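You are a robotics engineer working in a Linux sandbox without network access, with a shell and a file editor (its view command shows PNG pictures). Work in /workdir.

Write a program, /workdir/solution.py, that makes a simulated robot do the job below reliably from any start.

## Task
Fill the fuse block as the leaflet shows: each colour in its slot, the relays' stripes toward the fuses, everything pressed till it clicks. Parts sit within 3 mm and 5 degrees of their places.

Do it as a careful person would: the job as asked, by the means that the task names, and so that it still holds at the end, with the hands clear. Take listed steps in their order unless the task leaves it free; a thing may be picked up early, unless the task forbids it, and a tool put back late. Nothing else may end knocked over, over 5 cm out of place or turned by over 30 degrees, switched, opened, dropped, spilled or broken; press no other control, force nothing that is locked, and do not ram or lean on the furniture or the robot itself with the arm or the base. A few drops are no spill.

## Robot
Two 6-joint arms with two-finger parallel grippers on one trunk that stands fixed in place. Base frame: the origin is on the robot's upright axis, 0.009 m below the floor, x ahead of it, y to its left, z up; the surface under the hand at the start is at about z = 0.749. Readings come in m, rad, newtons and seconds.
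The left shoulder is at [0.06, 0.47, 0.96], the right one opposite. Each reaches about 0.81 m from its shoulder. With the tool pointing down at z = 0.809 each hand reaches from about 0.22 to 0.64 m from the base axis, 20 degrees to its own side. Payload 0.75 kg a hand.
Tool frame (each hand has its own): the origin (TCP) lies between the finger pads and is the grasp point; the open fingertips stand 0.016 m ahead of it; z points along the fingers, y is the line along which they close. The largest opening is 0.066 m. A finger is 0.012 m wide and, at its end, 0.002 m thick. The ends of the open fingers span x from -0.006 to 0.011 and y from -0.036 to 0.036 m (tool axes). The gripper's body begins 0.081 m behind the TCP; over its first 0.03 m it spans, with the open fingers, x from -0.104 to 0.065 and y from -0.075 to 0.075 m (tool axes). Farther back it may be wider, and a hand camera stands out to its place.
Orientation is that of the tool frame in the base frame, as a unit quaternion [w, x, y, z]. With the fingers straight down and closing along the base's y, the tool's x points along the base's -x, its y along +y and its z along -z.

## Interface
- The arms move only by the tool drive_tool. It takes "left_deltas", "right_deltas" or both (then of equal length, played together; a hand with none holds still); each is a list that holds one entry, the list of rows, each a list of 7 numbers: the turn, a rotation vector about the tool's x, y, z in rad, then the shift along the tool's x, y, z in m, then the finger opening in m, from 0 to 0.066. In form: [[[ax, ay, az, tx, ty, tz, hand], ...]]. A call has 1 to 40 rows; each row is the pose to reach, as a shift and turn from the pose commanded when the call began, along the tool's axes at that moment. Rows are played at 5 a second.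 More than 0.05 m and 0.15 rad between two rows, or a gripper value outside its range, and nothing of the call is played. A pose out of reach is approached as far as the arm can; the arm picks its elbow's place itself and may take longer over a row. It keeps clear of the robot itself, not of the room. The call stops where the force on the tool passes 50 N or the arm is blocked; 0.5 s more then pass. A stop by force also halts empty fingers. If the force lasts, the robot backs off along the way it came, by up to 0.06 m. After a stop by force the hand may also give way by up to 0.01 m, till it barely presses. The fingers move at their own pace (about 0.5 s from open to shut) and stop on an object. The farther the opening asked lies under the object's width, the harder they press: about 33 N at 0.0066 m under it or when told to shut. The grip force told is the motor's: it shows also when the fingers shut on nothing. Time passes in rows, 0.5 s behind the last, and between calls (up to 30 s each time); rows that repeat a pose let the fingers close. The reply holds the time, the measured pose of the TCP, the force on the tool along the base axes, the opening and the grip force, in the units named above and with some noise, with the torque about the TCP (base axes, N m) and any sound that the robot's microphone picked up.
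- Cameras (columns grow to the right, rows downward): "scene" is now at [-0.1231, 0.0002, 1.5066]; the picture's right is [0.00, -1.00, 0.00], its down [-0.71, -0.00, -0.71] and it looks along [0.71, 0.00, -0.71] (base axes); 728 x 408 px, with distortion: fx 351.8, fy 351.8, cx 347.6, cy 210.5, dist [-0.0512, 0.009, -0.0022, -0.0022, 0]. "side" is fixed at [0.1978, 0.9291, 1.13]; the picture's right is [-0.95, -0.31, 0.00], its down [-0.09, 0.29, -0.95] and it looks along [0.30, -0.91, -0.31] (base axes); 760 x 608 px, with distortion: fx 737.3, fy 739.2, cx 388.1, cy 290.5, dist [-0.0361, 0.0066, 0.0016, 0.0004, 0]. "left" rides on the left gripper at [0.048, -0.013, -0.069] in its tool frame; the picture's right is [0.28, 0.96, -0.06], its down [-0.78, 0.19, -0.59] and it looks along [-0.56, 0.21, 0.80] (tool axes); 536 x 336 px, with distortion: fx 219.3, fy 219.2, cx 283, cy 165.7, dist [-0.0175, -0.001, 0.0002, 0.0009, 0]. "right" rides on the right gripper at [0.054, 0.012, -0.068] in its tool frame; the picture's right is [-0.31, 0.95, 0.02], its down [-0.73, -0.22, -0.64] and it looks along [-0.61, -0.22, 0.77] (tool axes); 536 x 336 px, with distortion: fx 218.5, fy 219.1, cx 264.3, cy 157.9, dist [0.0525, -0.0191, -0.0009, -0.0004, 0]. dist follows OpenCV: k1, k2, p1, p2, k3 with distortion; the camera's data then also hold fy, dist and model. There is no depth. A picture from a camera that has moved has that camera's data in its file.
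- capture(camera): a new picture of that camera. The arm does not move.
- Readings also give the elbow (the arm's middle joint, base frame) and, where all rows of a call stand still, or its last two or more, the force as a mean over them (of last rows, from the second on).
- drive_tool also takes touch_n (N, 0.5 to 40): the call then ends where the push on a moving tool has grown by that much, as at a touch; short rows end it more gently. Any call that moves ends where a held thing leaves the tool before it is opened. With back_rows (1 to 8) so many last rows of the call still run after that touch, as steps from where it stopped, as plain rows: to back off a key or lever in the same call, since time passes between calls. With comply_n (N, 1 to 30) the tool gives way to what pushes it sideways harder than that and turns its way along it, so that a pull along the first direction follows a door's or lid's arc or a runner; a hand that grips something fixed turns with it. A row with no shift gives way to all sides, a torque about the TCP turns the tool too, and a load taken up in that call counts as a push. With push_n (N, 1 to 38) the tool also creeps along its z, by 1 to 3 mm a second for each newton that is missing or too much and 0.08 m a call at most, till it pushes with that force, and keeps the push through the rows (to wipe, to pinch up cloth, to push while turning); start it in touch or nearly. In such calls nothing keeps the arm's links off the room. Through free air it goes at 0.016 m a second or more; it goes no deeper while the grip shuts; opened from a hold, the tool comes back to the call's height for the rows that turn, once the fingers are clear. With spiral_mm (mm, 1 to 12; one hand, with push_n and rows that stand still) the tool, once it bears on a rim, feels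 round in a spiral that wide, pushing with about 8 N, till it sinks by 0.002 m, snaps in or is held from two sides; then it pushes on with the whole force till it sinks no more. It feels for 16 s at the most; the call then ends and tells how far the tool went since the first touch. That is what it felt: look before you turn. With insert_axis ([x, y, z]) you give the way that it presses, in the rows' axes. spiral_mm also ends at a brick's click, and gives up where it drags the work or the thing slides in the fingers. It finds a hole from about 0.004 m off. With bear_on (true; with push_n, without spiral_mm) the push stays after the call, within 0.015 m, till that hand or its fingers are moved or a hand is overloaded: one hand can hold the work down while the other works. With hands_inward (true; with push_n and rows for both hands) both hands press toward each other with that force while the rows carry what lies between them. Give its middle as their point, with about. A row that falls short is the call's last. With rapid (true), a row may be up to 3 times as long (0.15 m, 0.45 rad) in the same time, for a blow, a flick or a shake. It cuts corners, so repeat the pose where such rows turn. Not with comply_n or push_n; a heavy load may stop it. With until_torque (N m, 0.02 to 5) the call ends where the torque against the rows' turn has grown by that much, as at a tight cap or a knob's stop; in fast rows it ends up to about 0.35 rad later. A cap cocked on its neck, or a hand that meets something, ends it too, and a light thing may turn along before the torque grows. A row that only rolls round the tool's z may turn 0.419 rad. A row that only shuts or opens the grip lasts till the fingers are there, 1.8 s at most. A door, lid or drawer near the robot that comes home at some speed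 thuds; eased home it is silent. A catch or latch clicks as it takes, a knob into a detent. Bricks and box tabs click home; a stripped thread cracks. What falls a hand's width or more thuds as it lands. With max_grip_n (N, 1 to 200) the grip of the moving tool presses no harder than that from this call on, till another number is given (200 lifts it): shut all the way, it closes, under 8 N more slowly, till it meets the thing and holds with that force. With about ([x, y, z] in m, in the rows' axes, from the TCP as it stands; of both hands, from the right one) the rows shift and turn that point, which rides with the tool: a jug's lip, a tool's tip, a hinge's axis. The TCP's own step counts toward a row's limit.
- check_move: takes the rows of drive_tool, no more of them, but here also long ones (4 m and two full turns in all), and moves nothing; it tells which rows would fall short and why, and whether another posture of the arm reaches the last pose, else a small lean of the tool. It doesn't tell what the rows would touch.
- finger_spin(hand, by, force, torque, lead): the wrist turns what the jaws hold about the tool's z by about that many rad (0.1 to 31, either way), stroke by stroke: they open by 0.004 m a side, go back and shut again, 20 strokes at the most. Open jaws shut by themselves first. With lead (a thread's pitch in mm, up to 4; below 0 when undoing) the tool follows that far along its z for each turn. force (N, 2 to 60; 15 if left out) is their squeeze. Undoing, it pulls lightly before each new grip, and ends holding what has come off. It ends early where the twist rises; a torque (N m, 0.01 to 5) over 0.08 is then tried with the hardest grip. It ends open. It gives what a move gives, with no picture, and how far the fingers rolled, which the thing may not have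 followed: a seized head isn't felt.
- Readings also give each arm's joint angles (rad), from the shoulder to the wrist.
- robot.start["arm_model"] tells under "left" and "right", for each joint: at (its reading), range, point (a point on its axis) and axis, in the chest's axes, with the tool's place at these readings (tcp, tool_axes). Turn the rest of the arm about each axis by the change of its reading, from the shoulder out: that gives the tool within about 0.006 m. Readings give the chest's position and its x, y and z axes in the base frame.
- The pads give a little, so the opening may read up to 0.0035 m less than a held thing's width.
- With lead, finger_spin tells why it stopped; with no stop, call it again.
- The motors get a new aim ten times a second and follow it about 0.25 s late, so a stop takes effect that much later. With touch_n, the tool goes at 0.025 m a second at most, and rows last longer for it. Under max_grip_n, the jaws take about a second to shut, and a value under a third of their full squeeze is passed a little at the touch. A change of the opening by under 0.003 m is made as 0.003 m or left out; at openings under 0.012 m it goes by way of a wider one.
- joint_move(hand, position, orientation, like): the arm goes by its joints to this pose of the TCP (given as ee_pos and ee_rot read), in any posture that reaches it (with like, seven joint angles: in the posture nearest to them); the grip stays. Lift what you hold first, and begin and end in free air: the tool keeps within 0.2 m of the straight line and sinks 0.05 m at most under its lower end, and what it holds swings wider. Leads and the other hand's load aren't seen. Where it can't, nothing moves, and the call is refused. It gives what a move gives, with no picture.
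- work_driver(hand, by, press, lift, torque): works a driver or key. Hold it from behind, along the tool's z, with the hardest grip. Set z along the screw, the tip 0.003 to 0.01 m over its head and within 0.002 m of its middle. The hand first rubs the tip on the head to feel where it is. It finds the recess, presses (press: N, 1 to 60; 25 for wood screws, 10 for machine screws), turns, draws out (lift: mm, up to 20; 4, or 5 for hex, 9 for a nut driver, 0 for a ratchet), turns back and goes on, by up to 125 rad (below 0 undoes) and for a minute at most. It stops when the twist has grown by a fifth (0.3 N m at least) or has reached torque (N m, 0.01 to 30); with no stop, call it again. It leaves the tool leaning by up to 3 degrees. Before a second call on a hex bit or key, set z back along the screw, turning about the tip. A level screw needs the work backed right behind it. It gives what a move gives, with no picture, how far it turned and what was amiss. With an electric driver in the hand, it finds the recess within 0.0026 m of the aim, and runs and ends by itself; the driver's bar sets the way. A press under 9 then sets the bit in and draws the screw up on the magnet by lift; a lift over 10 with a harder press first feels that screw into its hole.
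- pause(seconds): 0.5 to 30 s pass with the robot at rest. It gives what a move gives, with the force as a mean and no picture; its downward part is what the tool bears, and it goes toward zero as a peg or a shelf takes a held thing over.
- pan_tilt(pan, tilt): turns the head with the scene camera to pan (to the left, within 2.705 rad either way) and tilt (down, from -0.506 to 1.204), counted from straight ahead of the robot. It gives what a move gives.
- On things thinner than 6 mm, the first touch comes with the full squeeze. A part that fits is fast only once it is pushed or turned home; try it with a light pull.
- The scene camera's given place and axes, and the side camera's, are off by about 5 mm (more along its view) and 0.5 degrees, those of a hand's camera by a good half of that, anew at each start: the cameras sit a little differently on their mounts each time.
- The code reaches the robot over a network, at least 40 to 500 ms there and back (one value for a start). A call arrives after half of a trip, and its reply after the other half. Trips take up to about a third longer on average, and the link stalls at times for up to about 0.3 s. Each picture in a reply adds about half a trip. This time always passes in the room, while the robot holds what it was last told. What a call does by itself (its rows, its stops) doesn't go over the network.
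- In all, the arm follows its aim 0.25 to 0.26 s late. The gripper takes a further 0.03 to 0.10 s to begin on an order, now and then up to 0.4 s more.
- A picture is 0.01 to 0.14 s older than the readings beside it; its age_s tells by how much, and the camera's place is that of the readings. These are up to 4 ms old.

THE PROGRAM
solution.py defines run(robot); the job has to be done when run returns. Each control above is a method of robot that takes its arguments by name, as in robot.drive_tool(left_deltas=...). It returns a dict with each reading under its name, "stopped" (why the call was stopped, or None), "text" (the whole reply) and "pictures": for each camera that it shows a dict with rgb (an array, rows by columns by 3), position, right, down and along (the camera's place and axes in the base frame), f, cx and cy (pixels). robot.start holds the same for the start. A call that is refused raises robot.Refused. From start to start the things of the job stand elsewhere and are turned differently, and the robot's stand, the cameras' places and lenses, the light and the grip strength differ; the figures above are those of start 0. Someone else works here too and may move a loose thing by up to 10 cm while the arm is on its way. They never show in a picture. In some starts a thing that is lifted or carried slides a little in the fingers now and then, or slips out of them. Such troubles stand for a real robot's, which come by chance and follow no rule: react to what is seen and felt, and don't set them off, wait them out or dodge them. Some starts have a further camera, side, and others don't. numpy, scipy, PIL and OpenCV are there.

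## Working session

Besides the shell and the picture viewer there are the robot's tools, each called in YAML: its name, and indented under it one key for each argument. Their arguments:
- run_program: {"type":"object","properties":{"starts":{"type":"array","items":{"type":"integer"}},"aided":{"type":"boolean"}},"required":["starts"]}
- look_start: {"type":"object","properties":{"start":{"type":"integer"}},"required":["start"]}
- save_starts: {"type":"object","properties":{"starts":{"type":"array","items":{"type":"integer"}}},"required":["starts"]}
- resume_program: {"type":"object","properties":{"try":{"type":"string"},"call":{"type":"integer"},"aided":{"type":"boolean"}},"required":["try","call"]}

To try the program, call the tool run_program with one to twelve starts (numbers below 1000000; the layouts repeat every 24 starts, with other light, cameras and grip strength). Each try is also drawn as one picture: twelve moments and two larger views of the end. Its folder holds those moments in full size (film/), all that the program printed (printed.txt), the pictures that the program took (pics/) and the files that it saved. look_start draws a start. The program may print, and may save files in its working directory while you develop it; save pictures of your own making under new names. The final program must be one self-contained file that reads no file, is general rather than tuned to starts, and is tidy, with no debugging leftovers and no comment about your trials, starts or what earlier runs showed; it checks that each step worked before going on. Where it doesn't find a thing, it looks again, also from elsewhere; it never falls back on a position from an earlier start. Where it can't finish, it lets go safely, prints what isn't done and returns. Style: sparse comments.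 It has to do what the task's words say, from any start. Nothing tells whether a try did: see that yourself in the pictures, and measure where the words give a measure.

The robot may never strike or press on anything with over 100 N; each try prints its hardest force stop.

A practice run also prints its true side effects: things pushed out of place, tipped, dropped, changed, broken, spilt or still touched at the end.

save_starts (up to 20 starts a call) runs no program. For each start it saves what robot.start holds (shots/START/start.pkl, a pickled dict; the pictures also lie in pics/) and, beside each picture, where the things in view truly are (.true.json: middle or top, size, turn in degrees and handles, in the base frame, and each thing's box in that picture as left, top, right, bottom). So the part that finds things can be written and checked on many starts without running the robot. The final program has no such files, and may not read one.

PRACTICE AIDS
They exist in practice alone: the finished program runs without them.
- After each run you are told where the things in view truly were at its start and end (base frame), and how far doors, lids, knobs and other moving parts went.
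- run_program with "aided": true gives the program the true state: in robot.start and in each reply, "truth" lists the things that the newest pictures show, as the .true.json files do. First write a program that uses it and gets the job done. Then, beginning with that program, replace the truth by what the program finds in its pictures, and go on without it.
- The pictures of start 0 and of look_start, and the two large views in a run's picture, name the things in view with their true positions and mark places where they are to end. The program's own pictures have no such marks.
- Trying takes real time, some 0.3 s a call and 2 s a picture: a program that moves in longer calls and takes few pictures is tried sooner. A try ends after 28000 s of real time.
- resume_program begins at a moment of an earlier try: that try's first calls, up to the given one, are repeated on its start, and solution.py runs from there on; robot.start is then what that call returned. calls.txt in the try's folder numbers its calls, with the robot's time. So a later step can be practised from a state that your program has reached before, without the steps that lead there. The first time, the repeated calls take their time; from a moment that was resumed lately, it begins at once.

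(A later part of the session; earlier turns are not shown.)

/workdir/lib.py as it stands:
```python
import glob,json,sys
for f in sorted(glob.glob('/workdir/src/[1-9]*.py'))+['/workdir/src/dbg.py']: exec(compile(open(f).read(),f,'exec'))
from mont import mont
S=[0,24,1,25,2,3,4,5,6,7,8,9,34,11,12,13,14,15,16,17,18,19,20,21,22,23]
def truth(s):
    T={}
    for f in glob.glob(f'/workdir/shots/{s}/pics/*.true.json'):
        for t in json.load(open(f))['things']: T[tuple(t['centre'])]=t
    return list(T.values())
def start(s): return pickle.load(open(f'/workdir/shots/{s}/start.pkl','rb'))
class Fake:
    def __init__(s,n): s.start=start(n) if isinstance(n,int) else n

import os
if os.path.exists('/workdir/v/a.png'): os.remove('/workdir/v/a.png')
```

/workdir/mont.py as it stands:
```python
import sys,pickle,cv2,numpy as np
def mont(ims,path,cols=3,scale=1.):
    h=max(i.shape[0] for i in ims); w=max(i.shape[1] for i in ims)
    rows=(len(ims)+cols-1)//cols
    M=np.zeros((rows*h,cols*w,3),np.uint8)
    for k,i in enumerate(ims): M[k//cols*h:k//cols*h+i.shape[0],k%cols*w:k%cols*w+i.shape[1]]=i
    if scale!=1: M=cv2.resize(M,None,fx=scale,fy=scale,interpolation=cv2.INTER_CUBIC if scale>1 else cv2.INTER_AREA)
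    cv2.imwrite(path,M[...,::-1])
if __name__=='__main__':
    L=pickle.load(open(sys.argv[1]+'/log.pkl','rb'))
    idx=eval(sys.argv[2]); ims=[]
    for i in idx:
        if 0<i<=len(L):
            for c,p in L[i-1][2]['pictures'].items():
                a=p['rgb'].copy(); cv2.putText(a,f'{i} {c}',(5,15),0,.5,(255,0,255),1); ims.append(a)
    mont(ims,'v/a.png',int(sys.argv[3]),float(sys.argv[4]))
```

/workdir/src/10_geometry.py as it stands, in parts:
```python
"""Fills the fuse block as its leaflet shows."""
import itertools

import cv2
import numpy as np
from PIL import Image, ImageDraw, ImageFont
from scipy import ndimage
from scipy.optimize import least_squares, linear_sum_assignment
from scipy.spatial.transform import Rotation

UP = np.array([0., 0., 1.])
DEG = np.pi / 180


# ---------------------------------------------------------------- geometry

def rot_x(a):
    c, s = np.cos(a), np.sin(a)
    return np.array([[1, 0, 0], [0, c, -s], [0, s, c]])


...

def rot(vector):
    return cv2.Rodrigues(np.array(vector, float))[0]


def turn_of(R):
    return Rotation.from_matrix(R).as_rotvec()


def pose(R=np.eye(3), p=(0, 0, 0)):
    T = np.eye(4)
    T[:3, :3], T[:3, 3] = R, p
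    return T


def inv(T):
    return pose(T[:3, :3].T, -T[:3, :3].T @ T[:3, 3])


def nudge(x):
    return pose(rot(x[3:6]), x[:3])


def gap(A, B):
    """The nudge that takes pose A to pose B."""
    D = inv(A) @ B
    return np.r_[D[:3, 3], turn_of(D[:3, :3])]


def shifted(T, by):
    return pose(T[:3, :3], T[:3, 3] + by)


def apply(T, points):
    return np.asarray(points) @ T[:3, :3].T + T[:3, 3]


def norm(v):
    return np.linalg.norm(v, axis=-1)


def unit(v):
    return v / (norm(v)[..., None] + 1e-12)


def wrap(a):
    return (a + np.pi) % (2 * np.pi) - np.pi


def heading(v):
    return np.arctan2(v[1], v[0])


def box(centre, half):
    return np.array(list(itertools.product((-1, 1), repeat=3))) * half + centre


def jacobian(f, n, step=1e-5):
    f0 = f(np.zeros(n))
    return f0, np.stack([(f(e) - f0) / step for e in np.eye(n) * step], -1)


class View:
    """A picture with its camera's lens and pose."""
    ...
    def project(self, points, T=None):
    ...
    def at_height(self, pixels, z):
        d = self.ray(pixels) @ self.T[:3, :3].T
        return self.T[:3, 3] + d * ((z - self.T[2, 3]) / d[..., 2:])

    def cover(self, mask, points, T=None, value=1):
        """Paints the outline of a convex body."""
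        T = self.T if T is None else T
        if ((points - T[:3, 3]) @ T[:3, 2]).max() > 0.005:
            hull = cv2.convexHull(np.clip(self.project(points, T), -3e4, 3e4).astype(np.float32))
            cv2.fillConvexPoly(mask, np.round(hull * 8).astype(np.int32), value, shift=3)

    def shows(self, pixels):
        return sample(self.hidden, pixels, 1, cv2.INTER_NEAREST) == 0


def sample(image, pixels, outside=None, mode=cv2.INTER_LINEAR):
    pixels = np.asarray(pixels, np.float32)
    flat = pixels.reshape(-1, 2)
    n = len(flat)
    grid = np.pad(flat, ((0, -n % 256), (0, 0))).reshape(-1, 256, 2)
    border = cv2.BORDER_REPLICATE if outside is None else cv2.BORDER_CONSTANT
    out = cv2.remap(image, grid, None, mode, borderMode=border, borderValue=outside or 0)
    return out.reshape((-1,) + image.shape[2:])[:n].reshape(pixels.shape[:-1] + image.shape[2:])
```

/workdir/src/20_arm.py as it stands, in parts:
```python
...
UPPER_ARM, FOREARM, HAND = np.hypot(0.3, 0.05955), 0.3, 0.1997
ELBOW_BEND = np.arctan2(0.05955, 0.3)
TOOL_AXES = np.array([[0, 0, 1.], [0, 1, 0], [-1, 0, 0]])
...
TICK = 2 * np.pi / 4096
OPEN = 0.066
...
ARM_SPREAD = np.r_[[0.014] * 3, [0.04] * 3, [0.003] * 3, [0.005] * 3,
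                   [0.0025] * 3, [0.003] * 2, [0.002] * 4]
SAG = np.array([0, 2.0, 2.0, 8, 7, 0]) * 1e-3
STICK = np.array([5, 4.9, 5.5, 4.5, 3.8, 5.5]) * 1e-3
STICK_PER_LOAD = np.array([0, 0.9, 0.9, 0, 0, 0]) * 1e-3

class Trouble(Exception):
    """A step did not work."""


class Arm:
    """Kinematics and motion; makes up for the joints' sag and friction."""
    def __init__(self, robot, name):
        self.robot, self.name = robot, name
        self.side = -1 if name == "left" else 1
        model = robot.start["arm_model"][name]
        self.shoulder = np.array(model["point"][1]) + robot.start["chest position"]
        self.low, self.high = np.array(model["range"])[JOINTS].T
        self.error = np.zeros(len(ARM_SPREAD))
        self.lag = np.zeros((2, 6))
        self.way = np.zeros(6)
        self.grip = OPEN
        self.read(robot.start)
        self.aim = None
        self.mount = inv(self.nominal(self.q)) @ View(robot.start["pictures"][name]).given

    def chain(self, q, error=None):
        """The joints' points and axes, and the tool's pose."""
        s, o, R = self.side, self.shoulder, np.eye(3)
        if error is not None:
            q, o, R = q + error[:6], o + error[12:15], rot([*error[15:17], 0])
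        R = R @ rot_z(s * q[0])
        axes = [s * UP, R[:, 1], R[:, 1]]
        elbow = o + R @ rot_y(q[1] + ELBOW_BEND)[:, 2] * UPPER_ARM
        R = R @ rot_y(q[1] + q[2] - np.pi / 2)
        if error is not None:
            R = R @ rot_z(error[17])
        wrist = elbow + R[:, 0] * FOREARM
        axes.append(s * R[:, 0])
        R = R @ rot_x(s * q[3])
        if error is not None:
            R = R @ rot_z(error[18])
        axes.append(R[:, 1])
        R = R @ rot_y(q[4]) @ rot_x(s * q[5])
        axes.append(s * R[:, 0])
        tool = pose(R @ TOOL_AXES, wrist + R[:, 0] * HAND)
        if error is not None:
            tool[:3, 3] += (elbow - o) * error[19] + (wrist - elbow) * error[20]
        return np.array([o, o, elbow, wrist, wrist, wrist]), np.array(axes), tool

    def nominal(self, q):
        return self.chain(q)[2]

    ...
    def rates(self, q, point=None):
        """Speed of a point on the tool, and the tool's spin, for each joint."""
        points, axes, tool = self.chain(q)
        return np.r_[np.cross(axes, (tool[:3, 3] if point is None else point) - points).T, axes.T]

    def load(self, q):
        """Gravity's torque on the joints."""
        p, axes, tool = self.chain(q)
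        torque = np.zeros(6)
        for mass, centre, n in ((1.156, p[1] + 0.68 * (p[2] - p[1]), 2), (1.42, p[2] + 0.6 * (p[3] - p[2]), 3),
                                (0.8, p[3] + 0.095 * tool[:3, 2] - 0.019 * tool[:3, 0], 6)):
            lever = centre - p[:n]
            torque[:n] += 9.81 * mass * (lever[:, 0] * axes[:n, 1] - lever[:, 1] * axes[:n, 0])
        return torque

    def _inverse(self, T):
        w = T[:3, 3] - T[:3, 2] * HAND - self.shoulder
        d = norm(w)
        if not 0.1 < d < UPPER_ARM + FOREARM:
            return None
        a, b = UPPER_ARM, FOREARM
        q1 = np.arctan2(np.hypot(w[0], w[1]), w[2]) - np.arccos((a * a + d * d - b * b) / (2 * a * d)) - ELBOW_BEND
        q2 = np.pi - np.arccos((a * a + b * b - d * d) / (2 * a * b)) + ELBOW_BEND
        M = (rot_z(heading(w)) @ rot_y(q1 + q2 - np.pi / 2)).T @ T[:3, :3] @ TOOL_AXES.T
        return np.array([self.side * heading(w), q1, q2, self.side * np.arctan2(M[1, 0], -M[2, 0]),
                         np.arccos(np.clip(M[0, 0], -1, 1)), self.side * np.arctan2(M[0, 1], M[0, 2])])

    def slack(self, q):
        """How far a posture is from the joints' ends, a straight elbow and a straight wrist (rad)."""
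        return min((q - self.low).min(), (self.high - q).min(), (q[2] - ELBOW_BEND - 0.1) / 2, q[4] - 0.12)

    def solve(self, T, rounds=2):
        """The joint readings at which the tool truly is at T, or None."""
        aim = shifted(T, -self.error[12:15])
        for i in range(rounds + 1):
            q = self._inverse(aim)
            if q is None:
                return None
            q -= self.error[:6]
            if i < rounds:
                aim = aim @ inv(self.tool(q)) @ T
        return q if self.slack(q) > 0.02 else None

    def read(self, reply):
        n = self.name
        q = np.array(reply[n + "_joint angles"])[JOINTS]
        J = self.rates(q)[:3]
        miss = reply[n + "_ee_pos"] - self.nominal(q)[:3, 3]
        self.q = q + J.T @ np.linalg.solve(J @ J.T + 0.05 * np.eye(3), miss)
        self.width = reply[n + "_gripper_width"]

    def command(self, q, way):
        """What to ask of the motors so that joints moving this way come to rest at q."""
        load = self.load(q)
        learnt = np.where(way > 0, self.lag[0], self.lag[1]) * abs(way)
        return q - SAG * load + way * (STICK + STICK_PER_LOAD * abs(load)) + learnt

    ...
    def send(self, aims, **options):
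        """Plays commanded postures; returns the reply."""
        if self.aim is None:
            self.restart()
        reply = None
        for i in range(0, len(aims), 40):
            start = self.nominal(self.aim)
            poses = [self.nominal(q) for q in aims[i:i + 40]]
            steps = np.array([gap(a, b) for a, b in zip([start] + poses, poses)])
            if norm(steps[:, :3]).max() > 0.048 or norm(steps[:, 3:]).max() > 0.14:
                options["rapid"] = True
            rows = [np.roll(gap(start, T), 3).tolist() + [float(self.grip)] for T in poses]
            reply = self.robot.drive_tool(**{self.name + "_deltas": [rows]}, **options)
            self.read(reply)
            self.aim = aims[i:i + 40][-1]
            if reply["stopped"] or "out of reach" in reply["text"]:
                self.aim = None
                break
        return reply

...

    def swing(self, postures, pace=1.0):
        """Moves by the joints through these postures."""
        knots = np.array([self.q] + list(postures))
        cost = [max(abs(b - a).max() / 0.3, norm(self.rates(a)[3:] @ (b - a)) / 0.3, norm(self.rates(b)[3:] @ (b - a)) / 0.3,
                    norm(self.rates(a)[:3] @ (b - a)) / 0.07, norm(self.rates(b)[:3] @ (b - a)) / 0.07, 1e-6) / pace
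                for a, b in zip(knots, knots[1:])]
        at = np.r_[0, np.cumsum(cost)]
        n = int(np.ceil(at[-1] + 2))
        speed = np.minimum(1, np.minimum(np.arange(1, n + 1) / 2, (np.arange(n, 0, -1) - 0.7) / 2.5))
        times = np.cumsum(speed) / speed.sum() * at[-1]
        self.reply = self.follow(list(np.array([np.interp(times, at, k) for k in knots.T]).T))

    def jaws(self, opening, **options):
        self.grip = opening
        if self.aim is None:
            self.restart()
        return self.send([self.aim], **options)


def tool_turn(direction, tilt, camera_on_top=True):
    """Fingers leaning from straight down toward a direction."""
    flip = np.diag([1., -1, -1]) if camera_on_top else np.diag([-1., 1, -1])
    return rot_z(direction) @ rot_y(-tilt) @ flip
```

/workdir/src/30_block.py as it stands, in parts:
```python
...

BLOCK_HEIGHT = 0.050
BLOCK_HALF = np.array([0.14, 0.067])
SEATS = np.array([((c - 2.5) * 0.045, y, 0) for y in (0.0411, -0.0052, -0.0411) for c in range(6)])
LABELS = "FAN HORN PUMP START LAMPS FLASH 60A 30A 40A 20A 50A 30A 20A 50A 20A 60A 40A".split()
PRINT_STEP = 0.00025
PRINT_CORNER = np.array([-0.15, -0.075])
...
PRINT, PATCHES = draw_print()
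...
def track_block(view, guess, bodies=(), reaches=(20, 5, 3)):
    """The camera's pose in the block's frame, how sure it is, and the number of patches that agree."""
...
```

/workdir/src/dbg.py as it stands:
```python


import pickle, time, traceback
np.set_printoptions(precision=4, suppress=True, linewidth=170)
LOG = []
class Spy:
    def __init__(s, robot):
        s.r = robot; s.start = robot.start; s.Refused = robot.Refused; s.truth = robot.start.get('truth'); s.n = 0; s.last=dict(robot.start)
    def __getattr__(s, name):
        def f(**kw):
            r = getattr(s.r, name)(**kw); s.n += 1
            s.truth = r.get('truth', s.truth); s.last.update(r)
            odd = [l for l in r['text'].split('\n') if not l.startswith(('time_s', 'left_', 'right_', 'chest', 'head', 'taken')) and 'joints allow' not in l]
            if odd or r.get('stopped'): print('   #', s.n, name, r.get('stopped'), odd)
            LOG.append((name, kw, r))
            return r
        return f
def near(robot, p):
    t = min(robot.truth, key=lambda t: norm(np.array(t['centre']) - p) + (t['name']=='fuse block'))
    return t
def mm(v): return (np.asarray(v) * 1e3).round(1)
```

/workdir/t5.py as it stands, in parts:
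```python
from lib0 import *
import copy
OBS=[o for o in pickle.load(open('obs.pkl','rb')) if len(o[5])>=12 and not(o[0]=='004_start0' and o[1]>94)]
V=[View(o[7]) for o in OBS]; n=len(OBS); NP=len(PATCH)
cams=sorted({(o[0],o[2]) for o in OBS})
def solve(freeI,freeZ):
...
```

```bash
cd /workdir; cp -r src old/src1; python - <<'E'
s=open('src/10_geometry.py').read()
i=s.index('def rot_x'); j=s.index('def rot(vector)')
s=s[:i]+'''def spin(axis, angle):
    i, j = (axis + 1) % 3, (axis + 2) % 3
    R = np.zeros(np.shape(angle) + (3, 3))
    R[..., axis, axis] = 1
    R[..., i, i] = R[..., j, j] = np.cos(angle)
    R[..., j, i], R[..., i, j] = np.sin(angle), -np.sin(angle)
    return R


rot_x, rot_y, rot_z = (functools.partial(spin, axis) for axis in range(3))


'''+s[j:]
i=s.index('def pose('); j=s.index('def nudge(')
s=s[:i]+'''def pose(R=np.eye(3), p=(0, 0, 0)):
    T = np.zeros(np.broadcast_shapes(np.shape(R)[:-2], np.shape(p)[:-1]) + (4, 4))
    T[..., :3, :3], T[..., :3, 3], T[..., 3, 3] = R, p, 1
    return T


'''+s[j:]
i=s.index('def shifted('); j=s.index('def norm(')
s=s[:i]+'''def shifted(T, by):
    return pose(T[..., :3, :3], T[..., :3, 3] + by)


def apply(T, points):
    offset = T[..., :3, 3] if np.ndim(points) == 1 else T[..., None, :3, 3]
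    return np.asarray(points) @ T[..., :3, :3].swapaxes(-1, -2) + offset


'''+s[j:]
s=s.replace("return np.arctan2(v[1], v[0])","return np.arctan2(v[..., 1], v[..., 0])\n\n\ndef ramp(x, low, high):\n    return np.clip((x - low) / (high - low), 0, 1)\n\n\ndef grid(*axes):\n    return np.stack(np.meshgrid(*axes, indexing=\"ij\"), -1).reshape(-1, len(axes))")
s=s.replace("np.array(list(itertools.product((-1, 1), repeat=3))) * half + centre","grid((-1, 1), (-1, 1), (-1, 1)) * half + centre")
s=s.replace("import itertools\n","import copy\nimport functools\nimport itertools\n").replace("DEG = np.pi / 180\n","DEG = np.pi / 180\nMM = 0.001\n")
s=s.replace("from PIL","from numpy.linalg import inv\nfrom PIL").replace("from scipy.spatial.transform","from scipy.spatial import ConvexHull\nfrom scipy.spatial.transform")
s=s.replace("grid = np.pad(flat","rows = np.pad(flat").replace("cv2.remap(image, grid,","cv2.remap(image, rows,")
s=s.replace('''        return sample(self.hidden, pixels, 1, cv2.INTER_NEAREST) == 0
''','''        return sample(self.hidden, pixels, 1, cv2.INTER_NEAREST) == 0

    def depth(self, points):
        return (points - self.T[:3, 3]) @ self.T[:3, 2]

    def placed(self, T):
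        view = copy.copy(self)
        view.T = T
        return view

    @functools.cached_property
    def lab(self):
        soft = cv2.GaussianBlur(self.rgb.astype(np.float32) / 255, (0, 0), 0.6)
        return cv2.cvtColor(soft, cv2.COLOR_RGB2Lab)

    @functools.cached_property
    def edges(self):
        """How near each pixel is to an edge, for each of eight directions."""
        gx, gy = (cv2.Sobel(self.lab, cv2.CV_32F, *d, scale=1 / 8) for d in ((1, 0), (0, 1)))
        angles = np.arange(8, dtype=np.float32) * np.pi / 8
        slopes = [norm(gx * np.cos(a) + gy * np.sin(a)) for a in angles]
        maps = []
        for i, (a, s) in enumerate(zip(angles, slopes)):
            near = [cv2.warpAffine(s, np.float32([[1, 0, k * np.cos(a)], [0, 1, k * np.sin(a)]]), self.size[::-1])
                    for k in (-1, 1, -3, 3)]
            crest = (s >= near[0]) & (s >= near[1]) & (s > 2 * slopes[i - 4]) & (self.hidden == 0)
            strength = ramp(s - np.minimum(near[2], near[3]), 0.7, 3) * crest
            maps.append(np.minimum(1, 3.8 * cv2.GaussianBlur(strength, (0, 0), 1.5)))
        return (np.where(self.hidden, 0.3, maps) * 255).astype(np.uint8)
''')
open('src/10_geometry.py','w').write(s)
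E
cat > src/15_shapes.py <<'E'


# ---------------------------------------------------------------- fitting shapes to pictures

class Shape:
    """Convex solids, as points along their edges; the first solid may hide the others."""

    def __init__(self, solids, spacing):
        self.solids = solids
        self.corners = np.concatenate(solids)
        self.planes = np.unique(ConvexHull(solids[0]).equations.round(6), axis=0)
        rows = []
        for k, corners in enumerate(solids):
            hull = ConvexHull(corners)
            for f, g in ((f, g) for f, others in enumerate(hull.neighbors) for g in others if f < g):
                normals = hull.equations[[f, g], :3]
                if normals[0] @ normals[1] < 0.9999:
                    a, b = corners[np.intersect1d(hull.simplices[f], hull.simplices[g])]
                    n = round(norm(b - a) / spacing)
                    rows += [(a + (b - a) * (i + 0.5) / n, unit(b - a), normals, k) for i in range(n)]
        self.points, self.along, self.normals, self.solid = (np.array(column) for column in zip(*rows))
        self.sharp = (self.normals[:, 0] * self.normals[:, 1]).sum(1) < 0.8

    def weights(self, eye):
        """How well each edge point shows from these places in the shape's frame."""
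        sight = unit(eye[..., None, :] - self.points)
        facing = np.einsum("...ni,nji->...nj", sight, self.normals)
        least = facing.min(-1)
        weight = np.where(least <= 0, facing.max(-1) > 0, 0.4 * self.sharp * ramp(least, 0.15, 0.4) * (self.solid == 0))
        rest = self.solid > 0
        speed = sight[..., rest, :] @ self.planes[:, :3].T + 1e-12
        time = -(self.points[rest] @ self.planes[:, :3].T + self.planes[:, 3] - 0.0003) / speed
        enter, leave = np.where(speed < 0, time, 0).max(-1, initial=0), np.where(speed > 0, time, 9).min(-1, initial=9)
        weight[..., rest] *= enter > leave
        return weight

    def boxes(self, T):
        return [(T @ pose(p=(s.max(0) + s.min(0)) / 2), np.ptp(s, axis=0) / 2) for s in self.solids]


def slab(x, y, z):
    """A box from its limits in millimetres; a single number stands for limits to both sides."""
    return grid(*((-a, a) if np.isscalar(a) else a for a in (x, y, z))) * MM


def drum(radius, z, sides=24):
    a, z = grid(np.arange(sides) * 2 * np.pi / sides, z).T
    return np.c_[radius * np.cos(a), radius * np.sin(a), z] * MM


def in_sight(points, eye, boxes):
    clear = np.ones(np.broadcast_shapes(np.shape(points), np.shape(eye))[:-1], bool)
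    for T, half in boxes:
        a = (points - T[:3, 3]) @ T[:3, :3]
        d = (eye - points) @ T[:3, :3] + 1e-12
        near, far = (-np.sign(d) * half - a) / d, (np.sign(d) * half - a) / d
        clear &= np.maximum(near.max(-1), 0.002 / norm(d)) > np.minimum(far.min(-1), 1)
    return clear


def outline(shape, view, T):
    """The edge points' pixels, normals and weights in a picture."""
    pixels = view.project(apply(T, shape.points))
    along = view.project(apply(T, shape.points + shape.along * MM)) - pixels
    length = norm(along) * view.depth(T[..., None, :3, 3]) / view.f[0] / MM
    return pixels, unit(along[..., ::-1] * [1, -1]), shape.weights(apply(inv(T), view.T[:3, 3])) * np.clip(length, 0, 1)


def rate(shape, views, poses, shifts=np.zeros((1, 3))):
    """How much of the outline lies near edges, for each pose and each small shift of it."""
    total = 0
    for view in views:
        pixels, normals, weight = outline(shape, view, poses)
        keep = np.arange(len(poses))[:, None], np.argsort(-weight, 1)[:, :max(1, (weight > 0.2).sum(1).max())]
        pixels, normals, weight = pixels[keep].astype(np.float32), normals[keep], weight[keep].astype(np.float32)
        centre = poses[:, None, :3, 3]
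        moves = (view.project(centre + shifts) - view.project(centre) + 0.5).astype(np.float32)
        h, w = view.size
        u, v = (np.clip(pixels[:, None, :, i] + moves[:, :, None, i], 0, n - 1).astype(np.int32) for i, n in enumerate((w, h)))
        layer = np.round(heading(normals) * 8 / np.pi).astype(np.int32) % 8
        near = view.edges.ravel()[(layer[:, None] * h + v) * w + u]
        total = total + (near @ weight[..., None])[..., 0] / (weight.sum(1, keepdims=True) + 1)
    return total / 255 / len(views)


def find_edges(view, pixels, normals, reach):
    """How far along its normal each point's edge lies, and how clear it is."""
    steps = np.arange(-reach - 3, reach + 3.1, 0.5)
    across = pixels[:, None] + normals[:, None] * steps[:, None]
    aside = normals[:, None, ::-1] * [1, -1]
    colour = sample(view.lab, np.array([across - aside, across, across + aside])).mean(0)
    slope = norm(colour[:, 2:] - colour[:, :-2])
    left, s, right = slope[:, 4:-6], slope[:, 5:-5], slope[:, 6:-4]
    height = (s - np.minimum(slope[:, :-10], slope[:, 10:])) * (s >= left) * (s >= right)
    steps = steps[6:-6]
    best = np.arange(len(pixels)), (np.sqrt(np.clip(height, 0, 12)) * np.exp(-0.7 * (steps / reach) ** 2)).argmax(1)
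    between = (right - left)[best] / np.maximum((2 * s - left - right)[best], 1e-3) / 4
    return steps[best[1]] + np.clip(between, -0.25, 0.25), ramp(height[best], 0.6, 2.5)


def refine(shape, views, T, spread, prior=None, boxes=(), reaches=(4, 3, 2, 2), play=0.0007):
    """Pulls a pose onto the edges in the pictures; returns it with the share of its outline that was found."""
    prior = T if prior is None else prior
    slips = np.zeros((len(views), 2))
    scales = np.array([v.f[0] / max(v.depth(T[:3, 3]), 0.02) for v in views])
    stiffness = np.r_[spread, np.repeat(play * scales, 2)] ** -2.0
    clear = [in_sight(apply(T, shape.points), v.T[:3, 3], boxes) for v in views]
    for reach in reaches:
        A = np.diag(stiffness)
        b = stiffness * np.r_[prior[:3, 3] - T[:3, 3], turn_of(prior[:3, :3] @ T[:3, :3].T), -slips.ravel()]
        found, total = 0, 3
        for k, view in enumerate(views):
            pixels, normals, weight = outline(shape, view, T)
            use = (weight > 0.1) & clear[k] & view.shows(pixels)
            if not use.any():
                continue
            normals, weight, points = normals[use], weight[use], apply(T, shape.points[use])
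            miss, strength = find_edges(view, pixels[use] + slips[k], normals, reach)
            c = (points - view.T[:3, 3]) @ view.T[:3, :3]
            pull = np.c_[normals, -(normals * c[:, :2]).sum(1) / c[:, 2]] @ view.T[:3, :3].T * view.f[0] / c[:, 2:]
            J = np.zeros((len(points), len(b)))
            J[:, :6], J[:, 6 + 2 * k:8 + 2 * k] = np.c_[pull, np.cross(points - T[:3, 3], pull)], normals
            trust = weight * strength / (1 + (miss / (0.35 * reach)) ** 2) / 0.5 ** 2
            A, b = A + J.T * trust @ J, b + J.T @ (trust * miss)
            found, total = found + weight * strength @ np.exp(-0.5 * miss ** 2), total + weight.sum()
        x = np.linalg.solve(A, b)
        T, slips = pose(rot(x[3:6]) @ T[:3, :3], T[:3, 3] + x[:3]), slips + x[6:].reshape(-1, 2)
    return T, found / total


def find_pattern(image, pattern, turns):
    """Where and at which turn a pattern correlates best with an image: score, pixel, turn."""
    n = int(norm(np.array(pattern.shape))) | 1
    image = cv2.copyMakeBorder(image, *[n // 2] * 4, cv2.BORDER_CONSTANT)
    centre = (np.array(pattern.shape[::-1]) - 1) / 2
    results = []
    for turn in turns:
        R = rot_z(turn)[:2, :2]
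        turned = cv2.warpAffine(pattern, np.c_[R, n // 2 - R @ centre], (n, n))
        _, score, _, pixel = cv2.minMaxLoc(cv2.matchTemplate(image, turned, cv2.TM_CCORR))
        results.append((score, pixel, turn))
    return max(results)


def ground_plan(view, image, z, step):
    """An image of a view, redrawn on a level over the work area, and where that is seen."""
    xs, ys = (np.arange(a, b, step) for a, b in AREA.T)
    points = grid([z], ys, xs)[:, ::-1].reshape(len(ys), len(xs), 3)
    pixels = view.project(points)
    return sample(image, pixels), view.shows(pixels) & (view.depth(points) > 0.02)
E
sed -i 's/^MM = 0.001$/MM = 0.001\nAREA = np.array([[0.18, -0.66], [0.84, 0.66]])/' src/10_geometry.py
python - <<'E'
s=open('/workdir/src/20_arm.py').read()
i=s.index('    def chain('); j=s.index('    def nominal(')
s=s[:i]+'''    def chain(self, q, error=np.zeros(len(ARM_SPREAD))):
        """The joints' points and axes, and the tool's pose."""
        s, o, q = self.side, self.shoulder + error[12:15], np.moveaxis(q + error[:6], -1, 0)
        base = rot([*error[15:17], 0]) @ rot_z(s * q[0])
        elbow = o + (base @ rot_y(q[1] + ELBOW_BEND))[..., 2] * UPPER_ARM * (1 + error[19])
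        fore = base @ rot_y(q[1] + q[2] - np.pi / 2) @ rot_z(error[17])
        wrist = elbow + fore[..., 0] * FOREARM * (1 + error[20])
        rolled = fore @ rot_x(s * q[3]) @ rot_z(error[18])
        hand = rolled @ rot_y(q[4]) @ rot_x(s * q[5])
        axes = s * UP, base[..., 1], base[..., 1], s * fore[..., 0], rolled[..., 1], s * hand[..., 0]
        return (o, o, elbow, wrist, wrist, wrist), axes, pose(hand @ TOOL_AXES, wrist + hand[..., 0] * HAND)

'''+s[j:]
s=s.replace('''        points, axes, tool = self.chain(q)
        return np.r_[np.cross''','''        points, axes, tool = map(np.array, self.chain(q))
        return np.r_[np.cross''').replace("p, axes, tool = self.chain(q)","p, axes, tool = map(np.array, self.chain(q))")
i=s.index('    def _inverse('); j=s.index('    def read(')
s=s[:i]+'''    def _inverse(self, T):
        w = T[..., :3, 3] - T[..., :3, 2] * HAND - self.shoulder
        a, b = UPPER_ARM, FOREARM
        d = np.clip(norm(w), 0.05, a + b - 1e-6)
        q1 = np.arctan2(norm(w[..., :2]), w[..., 2]) - np.arccos((a * a + d * d - b * b) / (2 * a * d)) - ELBOW_BEND
        q2 = np.pi - np.arccos((a * a + b * b - d * d) / (2 * a * b)) + ELBOW_BEND
        M = rot_y(np.pi / 2 - q1 - q2) @ rot_z(-heading(w)) @ T[..., :3, :3] @ TOOL_AXES.T
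        return np.stack([self.side * heading(w), q1, q2, self.side * np.arctan2(M[..., 1, 0], -M[..., 2, 0]),
                         np.arccos(np.clip(M[..., 0, 0], -1, 1)), self.side * np.arctan2(M[..., 0, 1], M[..., 0, 2])], -1)

    def slack(self, q):
        """How far a posture is from the joints' ends, a straight elbow and a straight wrist (rad)."""
        ends = np.minimum(q - self.low, self.high - q).min(-1)
        return np.minimum(ends, np.minimum((q[..., 2] - ELBOW_BEND - 0.1) / 4, (q[..., 4] - 0.1) / 2))

    def solve(self, T, rounds=2):
        """The joint readings at which the tool truly is at T; they have no slack if it can't get there."""
        aim = shifted(T, -self.error[12:15])
        for _ in range(rounds):
            aim = aim @ inv(self.tool(self._inverse(aim) - self.error[:6])) @ T
        return self._inverse(aim) - self.error[:6]

    def body(self, q, opening, held=()):
        """Balls that make up the hand, what it holds and the forearm: centres and radii."""
        points, _, tool = self.chain(q, self.error)
        finger = FINGER_BALLS + [0, opening / 2, 0, 0]
        lens = [[*apply(self.eye(), [0, 0, -0.008]), 0.016]]
        balls = np.concatenate([finger, finger * [1, -1, 1, 1], HAND_BALLS, lens, np.pad(np.reshape(held, (-1, 3)), ((0, 0), (0, 1)))])
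        fore = points[3][..., None, :] + (points[2] - points[3])[..., None, :] * np.linspace(0, 0.75, 6)[:, None]
        return np.concatenate([apply(tool, balls[:, :3]), fore], -2), np.r_[balls[:, 3], [0.04] * 6]

'''+s[j:]
s=s.replace('''

class Trouble''','''# A finger's sections: z, least and most x, inner and outer y.
FINGER = np.array([(16, -5, 6, 0, 1), (-23, -17, 19, 3, 21), (-45, -26, 27, 4, 28), (-81, -24, 24, 5, 28)]) * MM


def finger_points(depths, across=2):
    sections = np.array([np.interp(depths, FINGER[::-1, 0], column) for column in FINGER[::-1].T]).T
    return np.concatenate([grid(np.linspace(a, b, across), (c, d), [z]) for z, a, b, c, d in sections])


FINGER_BALLS = np.r_[np.insert(finger_points(np.arange(16, -9, -4) * MM, 3), 3, 0, 1),
                     np.insert(finger_points(np.array([-15, -23, -33, -45, -60]) * MM, 4), 3, 0.002, 1)]
HAND_BALLS = np.r_[grid((-17, 8), np.linspace(-66, 66, 9), [-91], [15]), grid([-101], (-18, 0, 18), [-97], [5]),
                   grid([-109], (-18, 18), [-117], [5]), grid((-85, -50, -12), [0], [-118], [25]),
                   [(30, 0, -88, 12), (0, 0, -160, 40)]] * MM


class Trouble''',1)
s=s.replace("        self.aim = None\n        self.mount","        self.aim, self.in_step = self.q, False\n        self.mount")
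s=s.replace("        self.lag = np.zeros((2, 6))\n","")
i=s.index('    def command('); j=s.index('    def swing(')
s=s[:i]+'''    def command(self, q, way=0):
        """What to ask of the motors so that joints moving this way come to rest at q."""
        load = self.load(q)
        return q - SAG * load + way * (STICK + STICK_PER_LOAD * abs(load))

    def restart(self, q):
        """A joint move, after which the commanded posture is known exactly."""
        q = self.command(q)
        T = self.nominal(q)
        x, y, z, w = Rotation.from_matrix(T[:3, :3]).as_quat().tolist()
        try:
            self.read(self.robot.joint_move(hand=self.name, position=T[:3, 3].tolist(), orientation=[w, x, y, z],
                                            like=np.insert(q, 2, 0).tolist()))
        except self.robot.Refused:
            return
        self.aim, self.way, self.in_step = q, np.zeros(6), True

    def send(self, aims, **options):
        """Plays commanded postures; returns the reply."""
        for i in range(0, len(aims), 40):
            start = self.nominal(self.aim)
            poses = [self.nominal(q) for q in aims[i:i + 40]]
            steps = np.array([gap(a, b) for a, b in zip([start] + poses, poses)])
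            if norm(steps[:, :3]).max() > 0.048 or norm(steps[:, 3:]).max() > 0.14:
                options["rapid"] = True
            rows = [np.roll(gap(start, T), 3).tolist() + [float(self.grip)] for T in poses]
            self.reply = self.robot.drive_tool(**{self.name + "_deltas": [rows]}, **options)
            self.read(self.reply)
            self.aim = aims[i:i + 40][-1]
            if self.reply["stopped"] or "now the measured" in self.reply["text"]:
                self.aim, self.in_step = self.q, False
                break
        return self.reply

    def follow(self, path, **options):
        aims, q = [], self.q
        for target in path:
            moved = abs(target - q) > 0.55 * TICK
            self.way = np.where(moved, np.sign(target - q), self.way * 0.6)
            q = np.where(moved, target, q)
            aims.append(self.command(target, self.way))
        return self.send(aims, **options)

    def line(self, T, step=0.012, **options):
        """Moves the tool straight to T."""
        start = self.tool()
        x = gap(start, T)
        n = int(np.ceil(max(norm(x[:3]), norm(x[3:]) * 0.15) / step * 1.5)) + 1
        path = self.solve(np.array([start @ nudge(x * np.sin(np.pi / 2 * (i + 1) / n)) for i in range(n)]))
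        if self.slack(path[-1]) < 0 or abs(path[-1] - self.q).max() > 2:
            raise Trouble("out of reach")
        return self.follow(path, **options)

'''+s[j:]
s=s.replace("        self.reply = self.follow(list(np.array([np.interp(times, at, k) for k in knots.T]).T))","""        reply = self.follow(np.array([np.interp(times, at, k) for k in knots.T]).T)
        if reply["stopped"]:
            raise Trouble(reply["stopped"])
        if not self.in_step or abs(self.q - knots[-1]).max() > 0.15:
            self.restart(knots[-1])""")
s=s.replace("""        if self.aim is None:
            self.restart()
        return self.send([self.aim]""","        return self.send([self.aim]")
open('/workdir/src/20_arm.py','w').write(s)
s=open('/workdir/src/30_block.py').read()
s=s.replace("BLOCK_HEIGHT = 0.050\nBLOCK_HALF = np.array([0.14, 0.067])","BLOCK_HEIGHT = 0.0515\nBLOCK = Shape([slab(140.5, 67, (-51.5, 0)), slab(150, 75, (-51.5, -47))], 0.01)")
open('/workdir/src/30_block.py','w').write(s)
E
cat > src/40_rig.py <<'E'


# ---------------------------------------------------------------- the robot in its room

LEAFLET = Shape([slab(210, 148.5, (-2, 0)), slab((73, 196), (-115, -57), (0.4, 0.5))], 0.012)
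LEAFLET_PANEL = LEAFLET.solids[1].mean(0)
LEAFLET_SLOPE = 60 * DEG
TOOL_TURNS = np.concatenate([tool_turn(*(grid(np.arange(0, 360, 15), np.arange(0, 81, 10)) * DEG).T, on_top)
                             for on_top in (True, False)])


class Rig:
    """The arms, the cameras and what stands around them, with one filter over all their errors."""

    def __init__(self, robot):
        self.robot = robot
        self.arms = [Arm(robot, "left"), Arm(robot, "right")]
        n = len(ARM_SPREAD)
        # The block's place and turn, then the errors of the scene camera and of each arm.
        self.state = np.r_[0, 0, 0.74 + BLOCK_HEIGHT, np.zeros(7 + 2 * n)]
        self.doubt = np.diag(np.r_[0, 0, 0.015, 0, [0.005, 0.005, 0.01] + [0.01] * 3, ARM_SPREAD, ARM_SPREAD] ** 2)
        self.share = {arm: slice(10 + i * n, 10 + (i + 1) * n) for i, arm in enumerate(self.arms)}
        for arm in self.arms:
            arm.error = self.state[self.share[arm]]
        self.leaflet, self.trays, self.parts, self.seated = None, [], [], {}

    @property
    def table(self):
        return self.state[2] - BLOCK_HEIGHT

    def block(self, state=None):
        state = self.state if state is None else state
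        return pose(rot_z(state[3]), state[:3])

    def camera(self, view, state=None):
        state = self.state if state is None else state
        if view.arm is None:
            return view.given @ nudge(state[4:10])
        error = state[self.share[view.arm]]
        return view.arm.tool(view.q, error) @ view.arm.eye(error)

    def snap(self, arm=None):
        name = arm.name if arm else "scene"
        view = View(self.robot.capture(camera=name)["pictures"][name])
        view.arm, view.q = arm, arm and arm.q
        view.T = self.camera(view)
        if arm:
            for side, i in itertools.product((1, -1), range(len(FINGER) - 1)):
                view.cover(view.hidden, (finger_points(FINGER[i:i + 2, 0]) + [0, arm.width / 2, 0]) * [1, side, 1], arm.eye())
            view.hidden = cv2.dilate(view.hidden, np.ones((5, 5), np.uint8))
        return view

    def learn(self, misses, noise, gate=np.inf):
        """A Kalman step on misses(state), which should be zero; False if they are too unlikely."""
        state = self.state.copy()
        for _ in range(2):
            r, H = jacobian(lambda x: misses(state + x), len(state))
            r = r + H @ (self.state - state)
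            spread = H @ self.doubt @ H.T + noise
            gain = np.linalg.solve(spread, H @ self.doubt).T
            state = self.state - gain @ r
        self.surprise = r @ np.linalg.solve(spread, r)
        if self.surprise > gate:
            return False
        self.state[:] = state
        self.doubt -= gain @ H @ self.doubt
        self.doubt = (self.doubt + self.doubt.T) / 2
        return True

    def unsettle_block(self, by):
        self.doubt[[0, 1, 3], [0, 1, 3]] += np.array([by, by, 6 * by]) ** 2

    def see_block(self, view, held=(), guess=None):
        """Measures the block's print in a view; returns the number of patches found."""
        block = self.block() if guess is None else guess
        bodies = [apply(T, kind.shape.solids[0]) for kind, T in self.seated.values()]
        bodies += [apply(inv(block), body) for body in held]
        seen = track_block(view, inv(block) @ view.T, bodies)
        if seen is None:
            return 0
        T, noise, count = seen
        noise = noise + np.diag([0.0003] * 3 + [0.0015] * 3) ** 2

        def misses(state):
            return gap(self.block(state) @ T, self.camera(view, state))

        self.unsettle_block(0.0002)
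        if guess is not None or not self.learn(misses, noise, 30):
            if count < 6:
                return 0
            self.state[[0, 1, 3]] = *block[:2, 3], heading(block[:3, 0])
            self.unsettle_block(0.03)
            self.learn(misses, noise)
        view.T = self.camera(view)
        return count

    def search_block(self, view):
        """Finds the block anywhere in a view."""
        step = 0.002
        plan, seen = ground_plan(view, view.lab[..., 0].copy(), self.state[2], step / 2)
        pattern = cv2.resize(PRINT, None, None, PRINT_STEP / step, PRINT_STEP / step, cv2.INTER_AREA)
        plan, pattern = (cv2.GaussianBlur(a, (0, 0), 1) - cv2.GaussianBlur(a, (0, 0), 5) for a in (cv2.pyrDown(plan), pattern))
        for seat in self.seated:
            x, y, a, b = PATCHES[2 * seat] if seat < len(LABELS) else np.zeros(4)
            (u0, v0), (u1, v1) = ((np.array([[x - a, y - b], [x + a, y + b]]) - PRINT_CORNER) / step).astype(int)
            pattern[v0:v1, u0:u1] = 0
        plan *= seen[::2, ::2] / np.sqrt(cv2.GaussianBlur(plan ** 2, (0, 0), 5) + 4)
        _, pixel, turn = find_pattern(plan, pattern, np.arange(0, 360, 2.5) * DEG)
        return self.see_block(view, guess=pose(rot_z(turn), [*(AREA[0] + np.array(pixel) * step), self.state[2]]))

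    def search_leaflet(self, view):
        """Finds the leaflet by its outline and its dark last panel."""
        light = cv2.GaussianBlur(view.lab[..., 0], (0, 0), 2)
        dark = light < 0.6 * cv2.dilate(light, np.ones((31, 31), np.uint8))
        _, _, stats, centres = cv2.connectedComponentsWithStats(dark.astype(np.uint8))
        height = self.table + (LEAFLET_PANEL[1] - LEAFLET.corners[:, 1].min()) * np.sin(LEAFLET_SLOPE)
        R = rot_z(np.arange(-150, -30, 1.5) * DEG) @ rot_x(LEAFLET_SLOPE)
        shifts = grid(np.arange(-12, 13, 4), np.arange(-12, 13, 4), [0]) * MM
        best = 0.4
        for centre in centres[(stats[:, 4] > 150) & (stats[:, 4] < 2500)]:
            poses = pose(R, view.at_height(centre, height) - R @ LEAFLET_PANEL)
            score = rate(LEAFLET, [view], poses, shifts)
            i, j = np.unravel_index(score.argmax(), score.shape)
            T, share = refine(LEAFLET, [view], shifted(poses[i], shifts[j]), [0.02, 0.02, 0.004, 0.01, 0.02, 0.1])
            if share > best:
                best, self.leaflet = share, T
        return self.leaflet is not None

    def fixtures(self):
        """Boxes round everything but the loose parts."""
        boxes = [(pose(p=[0, 0, 0.78]), np.array([0.2, 0.62, 0.06])), (pose(p=[1.04, 0, 0.9]), np.array([0.2, 1, 0.15]))]
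        boxes += BLOCK.boxes(self.block())
        for shape, T in self.trays:
            boxes += shape.boxes(T)
        for kind, T in self.seated.values():
            boxes += kind.shape.boxes(self.block() @ T)[:1]
        boxes.append((self.block() @ pose(p=SEATS[-1]), np.array([0.003, 0.003, 0.017])))
        if self.leaflet is not None:
            boxes.append((self.leaflet @ pose(p=[0, 0, -0.06]), np.array([0.213, 0.153, 0.064])))
        return boxes

    def obstacles(self, but=None):
        return self.fixtures() + [b for part in self.parts if part is not but for b in part.kind.shape.boxes(part.T)]

    def clearance(self, balls, boxes, floor=None, enough=0.03):
        """The least distance of each set of balls from the boxes and the table."""
        centres, radii = balls
        shape = centres.shape[:-2]
        centres = centres.reshape((-1,) + centres.shape[-2:]).astype(np.float32)
        room = np.minimum((centres[..., 2] - radii).min(-1) - (self.table if floor is None else floor), enough)
        low, high = ([centres[..., i] + side * np.float32(radii + enough) for i in range(3)] for side in (-1, 1))
        for T, half in boxes:
            span = abs(T[:3, :3]) @ half
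            near = np.ones(centres.shape[:2], bool)
            for i in range(3):
                near &= (low[i] < float(T[i, 3] + span[i])) & (high[i] > float(T[i, 3] - span[i]))
            row, ball = np.nonzero(near)
            out = abs((centres[row, ball] - T[:3, 3]) @ T[:3, :3]) - half
            np.minimum.at(room, row, norm(np.maximum(out, 0)) + np.minimum(out.max(-1), 0) - radii[ball])
        return room.reshape(shape)

    def go(self, arm, q, held=(), pace=1.0):
        """Swings an arm to a posture, as high over things as it takes; the other arm makes room."""
        other = self.arms[arm is self.arms[0]]
        if not other.parked and not arm.parked:
            self.park(other)
        boxes, ways = self.obstacles(), []
        lifts = np.array([(0, 0, 0), (0, -0.12, 0.03), (0, -0.25, 0.1), (0, -0.45, 0.22), (0, -0.75, 0.45), (0, -1.1, 0.7)])
        for a, b in sorted(itertools.product(np.pad(lifts, ((0, 0), (0, 3))), repeat=2), key=lambda ab: -ab[0][1] - ab[1][1]):
            knots = np.array([arm.q, arm.q + a, q + b, q])
            path = np.concatenate([np.linspace(u, v, n) for u, v, n in zip(knots, knots[1:], (6, 40, 6))])
            balls = arm.body(path, max(arm.width, arm.grip), held)
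            room = self.clearance(balls, boxes)
            start, end = (room[i] + 0.15 * norm(balls[0] - balls[0][i]).max(-1) - 0.004 for i in (0, -1))
            ways.append(((room - np.minimum(0.025, np.minimum(start, end))).min(), knots))
            if ways[-1][0] >= 0:
                break
        arm.swing(max(ways, key=lambda way: way[0])[1][1:], pace)

    def use(self, arm):
        for other in self.arms:
            if other is not arm and not other.parked:
                self.park(other)
        arm.parked = False

    def park(self, arm):
        self.go(arm, np.array([-0.35, -0.35, 1.85, 0, 1.3, arm.q[5]]))
        arm.parked = True

    def viewpoints(self, arm, target, distance, raised=0.15):
        """Postures whose camera sees a point, a little above the picture's middle, and the directions it is seen from."""
        eye = arm.eye()
        T = pose(TOOL_TURNS, target - TOOL_TURNS @ apply(eye, unit(np.array([0, -raised, 1])) * distance))
        q, places = arm.solve(T), apply(T, eye[:3, 3])
        good = (arm.slack(q) > 0.06) & in_sight(target + UP * 0.004, places, self.fixtures())
        good[good] = self.clearance(arm.body(q[good], OPEN), self.obstacles()) > 0.02
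        return q[good], unit(places[good] - target)

    def look(self, arm, q):
        self.use(arm)
        arm.grip = OPEN
        self.go(arm, q)
        return self.snap(arm)

    def overview(self, pan=0.0):
        self.use(None)
        self.robot.pan_tilt(pan=pan, tilt=0.9)
        self.robot.pause(seconds=0.5)
        return self.snap()

    def locate_block(self):
        for pan in (0, 0.3, -0.3):
            if self.search_block(self.overview(pan)):
                return
        raise Trouble("the block was not found")

    def calibrate(self, arm):
        """Learns an arm's errors from the block's print, seen in postures that differ widely."""
        done, views = [], []
        for distance in (0.2, 0.17, 0.15, 0.17, 0.14, 0.19):
            target = self.state[:3] - [0, 0.04 * arm.side, 0]
            q, sight = self.viewpoints(arm, target, distance, 0.3)
            variety = norm((q[:, None] - done)[..., 3:] * [1, 1.5, 0.35]).min(1) if done else sight[:, 2]
            done.append(q[np.argmax(variety - 0.15 * abs(q - arm.q).max(1) - 10 * np.maximum(0, 0.75 - sight[:, 2]))])
            views.append(self.look(arm, done[-1]))
            count = self.see_block(views[-1]) or self.search_block(views[-1])
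            note("calibrate", arm.name, count, round(self.surprise, 1))
        return views
E
python - <<'E'
s=open('/workdir/src/40_rig.py').read()
s=s.replace('''; the other arm makes room."""
        other = self.arms[arm is self.arms[0]]
        if not other.parked and not arm.parked:
            self.park(other)
''','."""\n').replace('''                self.park(other)
        arm.parked = False
''','''                self.go(other, np.array([-0.35, -0.35, 1.85, 0, 1.3, other.q[5]]))
            other.parked = other is not arm
''').replace('''    def park(self, arm):
        self.go(arm, np.array([-0.35, -0.35, 1.85, 0, 1.3, arm.q[5]]))
        arm.parked = True

''','').replace('''    def use(self, arm):
''','''    def use(self, arm):
        """Parks every arm but this one."""
''')
open('/workdir/src/40_rig.py','w').write(s)
s=open('/workdir/src/20_arm.py').read()
s=s.replace("        self.grip = OPEN\n","        self.grip, self.parked = OPEN, False\n")
open('/workdir/src/20_arm.py','w').write(s)
E
cat >> src/dbg.py <<'E'
NOTES = []
SPY = [None]
def note(*a):
    s = SPY[0]
    line = (f"{s.n} {s.last['time_s']} " if s else '') + ' '.join(str(x) for x in a)
    if s: open('notes.txt', 'a').write(line + '\n')
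    else: print(line)
E
sed -i "s/s.n = 0; s.last=dict(robot.start)/s.n = 0; s.last=dict(robot.start); SPY[0] = s/; s/if odd or r.get('stopped'): print('   #', s.n, name, r.get('stopped'), odd)/if odd: note('   #', name, odd)/" src/dbg.py
cat > t1.py <<'E'
exec(open('lib.py').read())
import time
for s in S:
    st=start(s); rig=Rig(Fake(st)); v=View(st['pictures']['scene']); v.arm=v.q=None; t=time.time()
    n=rig.search_block(v); t1=time.time(); ok=rig.search_leaflet(v); b=[t for t in truth(s) if t['name']=='fuse block'][0]
    print(s,n,mm(rig.state[:3]-b['centre']-[0,0,.0175]),round(wrap(rig.state[3]-b['yaw']*DEG)/DEG,1),ok and (mm(rig.leaflet[:3,3]-[0,0,rig.table]),rig.leaflet[:3,2].round(2)),[round(a.tool()[2,3],2).item() for a in rig.arms],round(t1-t,1),round(time.time()-t1,1))
E
python t1.py
```

```text
0 18 [-5.8 -0.6 -4.6] -0.3 (array([719. , 151.7, 130.1]), array([-0.85, -0.01,  0.53])) [1.09, 1.0] 1.2 0.4
24 17 [-8.3 35.6 -2. ] 0.2 (array([707.5, 147.8, 138.2]), array([-0.85, -0.04,  0.53])) [1.08, 1.05] 1.0 0.4
1 14 [ 8.7 38.4 -5.7] -0.4 (array([5676.6, 4869.7,  131. ]), array([-0.8 ,  0.34,  0.49])) [1.05, 0.96] 1.0 0.4
25 20 [-7.7  3.6  4.7] -0.1 (array([1598. , -447.1,  125.2]), array([-0.88,  0.02,  0.48])) [1.08, 0.96] 1.0 0.3
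2 14 [-10.5  -8.3 -12.6] -0.8 (array([907.9, 130.6, 131.8]), array([-0.84, -0.2 ,  0.5 ])) [1.02, 1.02] 1.0 0.4
3 16 [-6.4  3.6 -8.1] 0.0 (array([1593.2, -423.9,  129. ]), array([-0.87, -0.01,  0.49])) [0.99, 0.96] 1.0 0.3
4 15 [ 7.9 36.9 -9.3] -0.7 (array([1448.8, -674. ,  127.4]), array([-0.78,  0.37,  0.5 ])) [0.98, 1.0] 1.0 0.4
5 13 [-1.2 39.   0.7] 0.5 (array([988.5, 317.3, 134.4]), array([-0.87,  0.07,  0.49])) [1.05, 0.98] 1.1 0.4
6 17 [-4.5  5.7 -0.1] 0.1 (array([1607.7, -487.7,  125.2]), array([-0.87,  0.01,  0.49])) [1.05, 1.01] 1.0 0.3
7 14 [-6.8 -3.2 -6.3] 0.4 (array([1658.4,  -61.7,  122.8]), array([-0.85, -0.2 ,  0.48])) [1.09, 0.97] 1.0 0.3
8 14 [-6.6 40.3 -0.9] -0.3 (array([1720.6, -870.2,  129.5]), array([-0.84,  0.23,  0.49])) [1.07, 1.0] 1.0 0.4
9 15 [ 7.7 34.6 -2.5] 0.3 (array([1057.8,  144.7,  129.1]), array([-0.77,  0.38,  0.51])) [1.09, 1.0] 1.0 0.3
34 14 [ 0.1  6.9 -2.1] 0.1 (array([957.9,  -1. , 123.5]), array([-0.86,  0.03,  0.51])) [1.09, 1.02] 1.0 0.3
11 14 [ 6.4 -1.2 -8.4] -0.3 (array([1700.6, -192.8,  128.1]), array([-0.87, -0.1 ,  0.48])) [1.11, 1.04] 1.0 0.4
12 22 [-4.7  0.6 -5.5] -0.2 (array([2803.4, 1274.5,  125.6]), array([-0.75,  0.45,  0.49])) [1.03, 1.1] 1.0 0.4
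13 18 [-8.2  9.8 -0.6] 0.6 (array([1640.5, -201.3,  126.9]), array([-0.86, -0.11,  0.5 ])) [1.05, 0.97] 1.0 0.4
14 13 [-3.1 -2.2  0.2] 0.4 (array([1619.3, -450.5,  127.4]), array([-0.86, -0.09,  0.49])) [1.04, 1.0] 1.1 0.3
15 22 [ 0.2  0.  -9.4] 0.0 (array([ 898.9, 1801.4,  128. ]), array([-0.75,  0.41,  0.52])) [1.09, 1.0] 1.0 0.4
16 15 [ 15.5 -33.1  -4.3] -0.0 (array([ 927. , -927.6,  127.4]), array([-0.85, -0.18,  0.5 ])) [1.06, 0.97] 1.0 0.3
17 16 [-4.3  2.9 -0.6] -0.3 (array([892.7, 323.9, 120.5]), array([-0.83, -0.18,  0.52])) [1.01, 1.07] 1.1 0.4
18 16 [ 3.1 33.6  1.9] -0.2 (array([1143.8,  577.3,  124.4]), array([-0.74, -0.45,  0.5 ])) [1.02, 0.97] 1.1 0.2
19 15 [-2.7  0.9  2.1] 0.2 (array([960.9, 407.8, 134.7]), array([-0.85,  0.15,  0.5 ])) [1.06, 0.96] 1.0 0.4
20 20 [-0.1  5.8 -0.9] 0.5 (array([1647.9, -297.6,  124.2]), array([-0.87, -0.09,  0.49])) [1.06, 1.03] 1.1 0.3
21 15 [ 8.5 37.9 -2.1] -0.3 (array([929.2, 346.5, 133.6]), array([-0.85,  0.13,  0.52])) [1.06, 0.96] 1.0 0.4
22 17 [-4.9  2.2  3.8] 0.3 (array([ 929.4, 3097.1,  128.4]), array([-0.45, -0.74,  0.5 ])) [1.02, 1.01] 1.2 0.2
23 12 [ 3.5 31.2 -2. ] -0.7 (array([1012.4,  300.6,  132.6]), array([-0.85,  0.16,  0.5 ])) [1.03, 0.98] 1.0 0.3
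```

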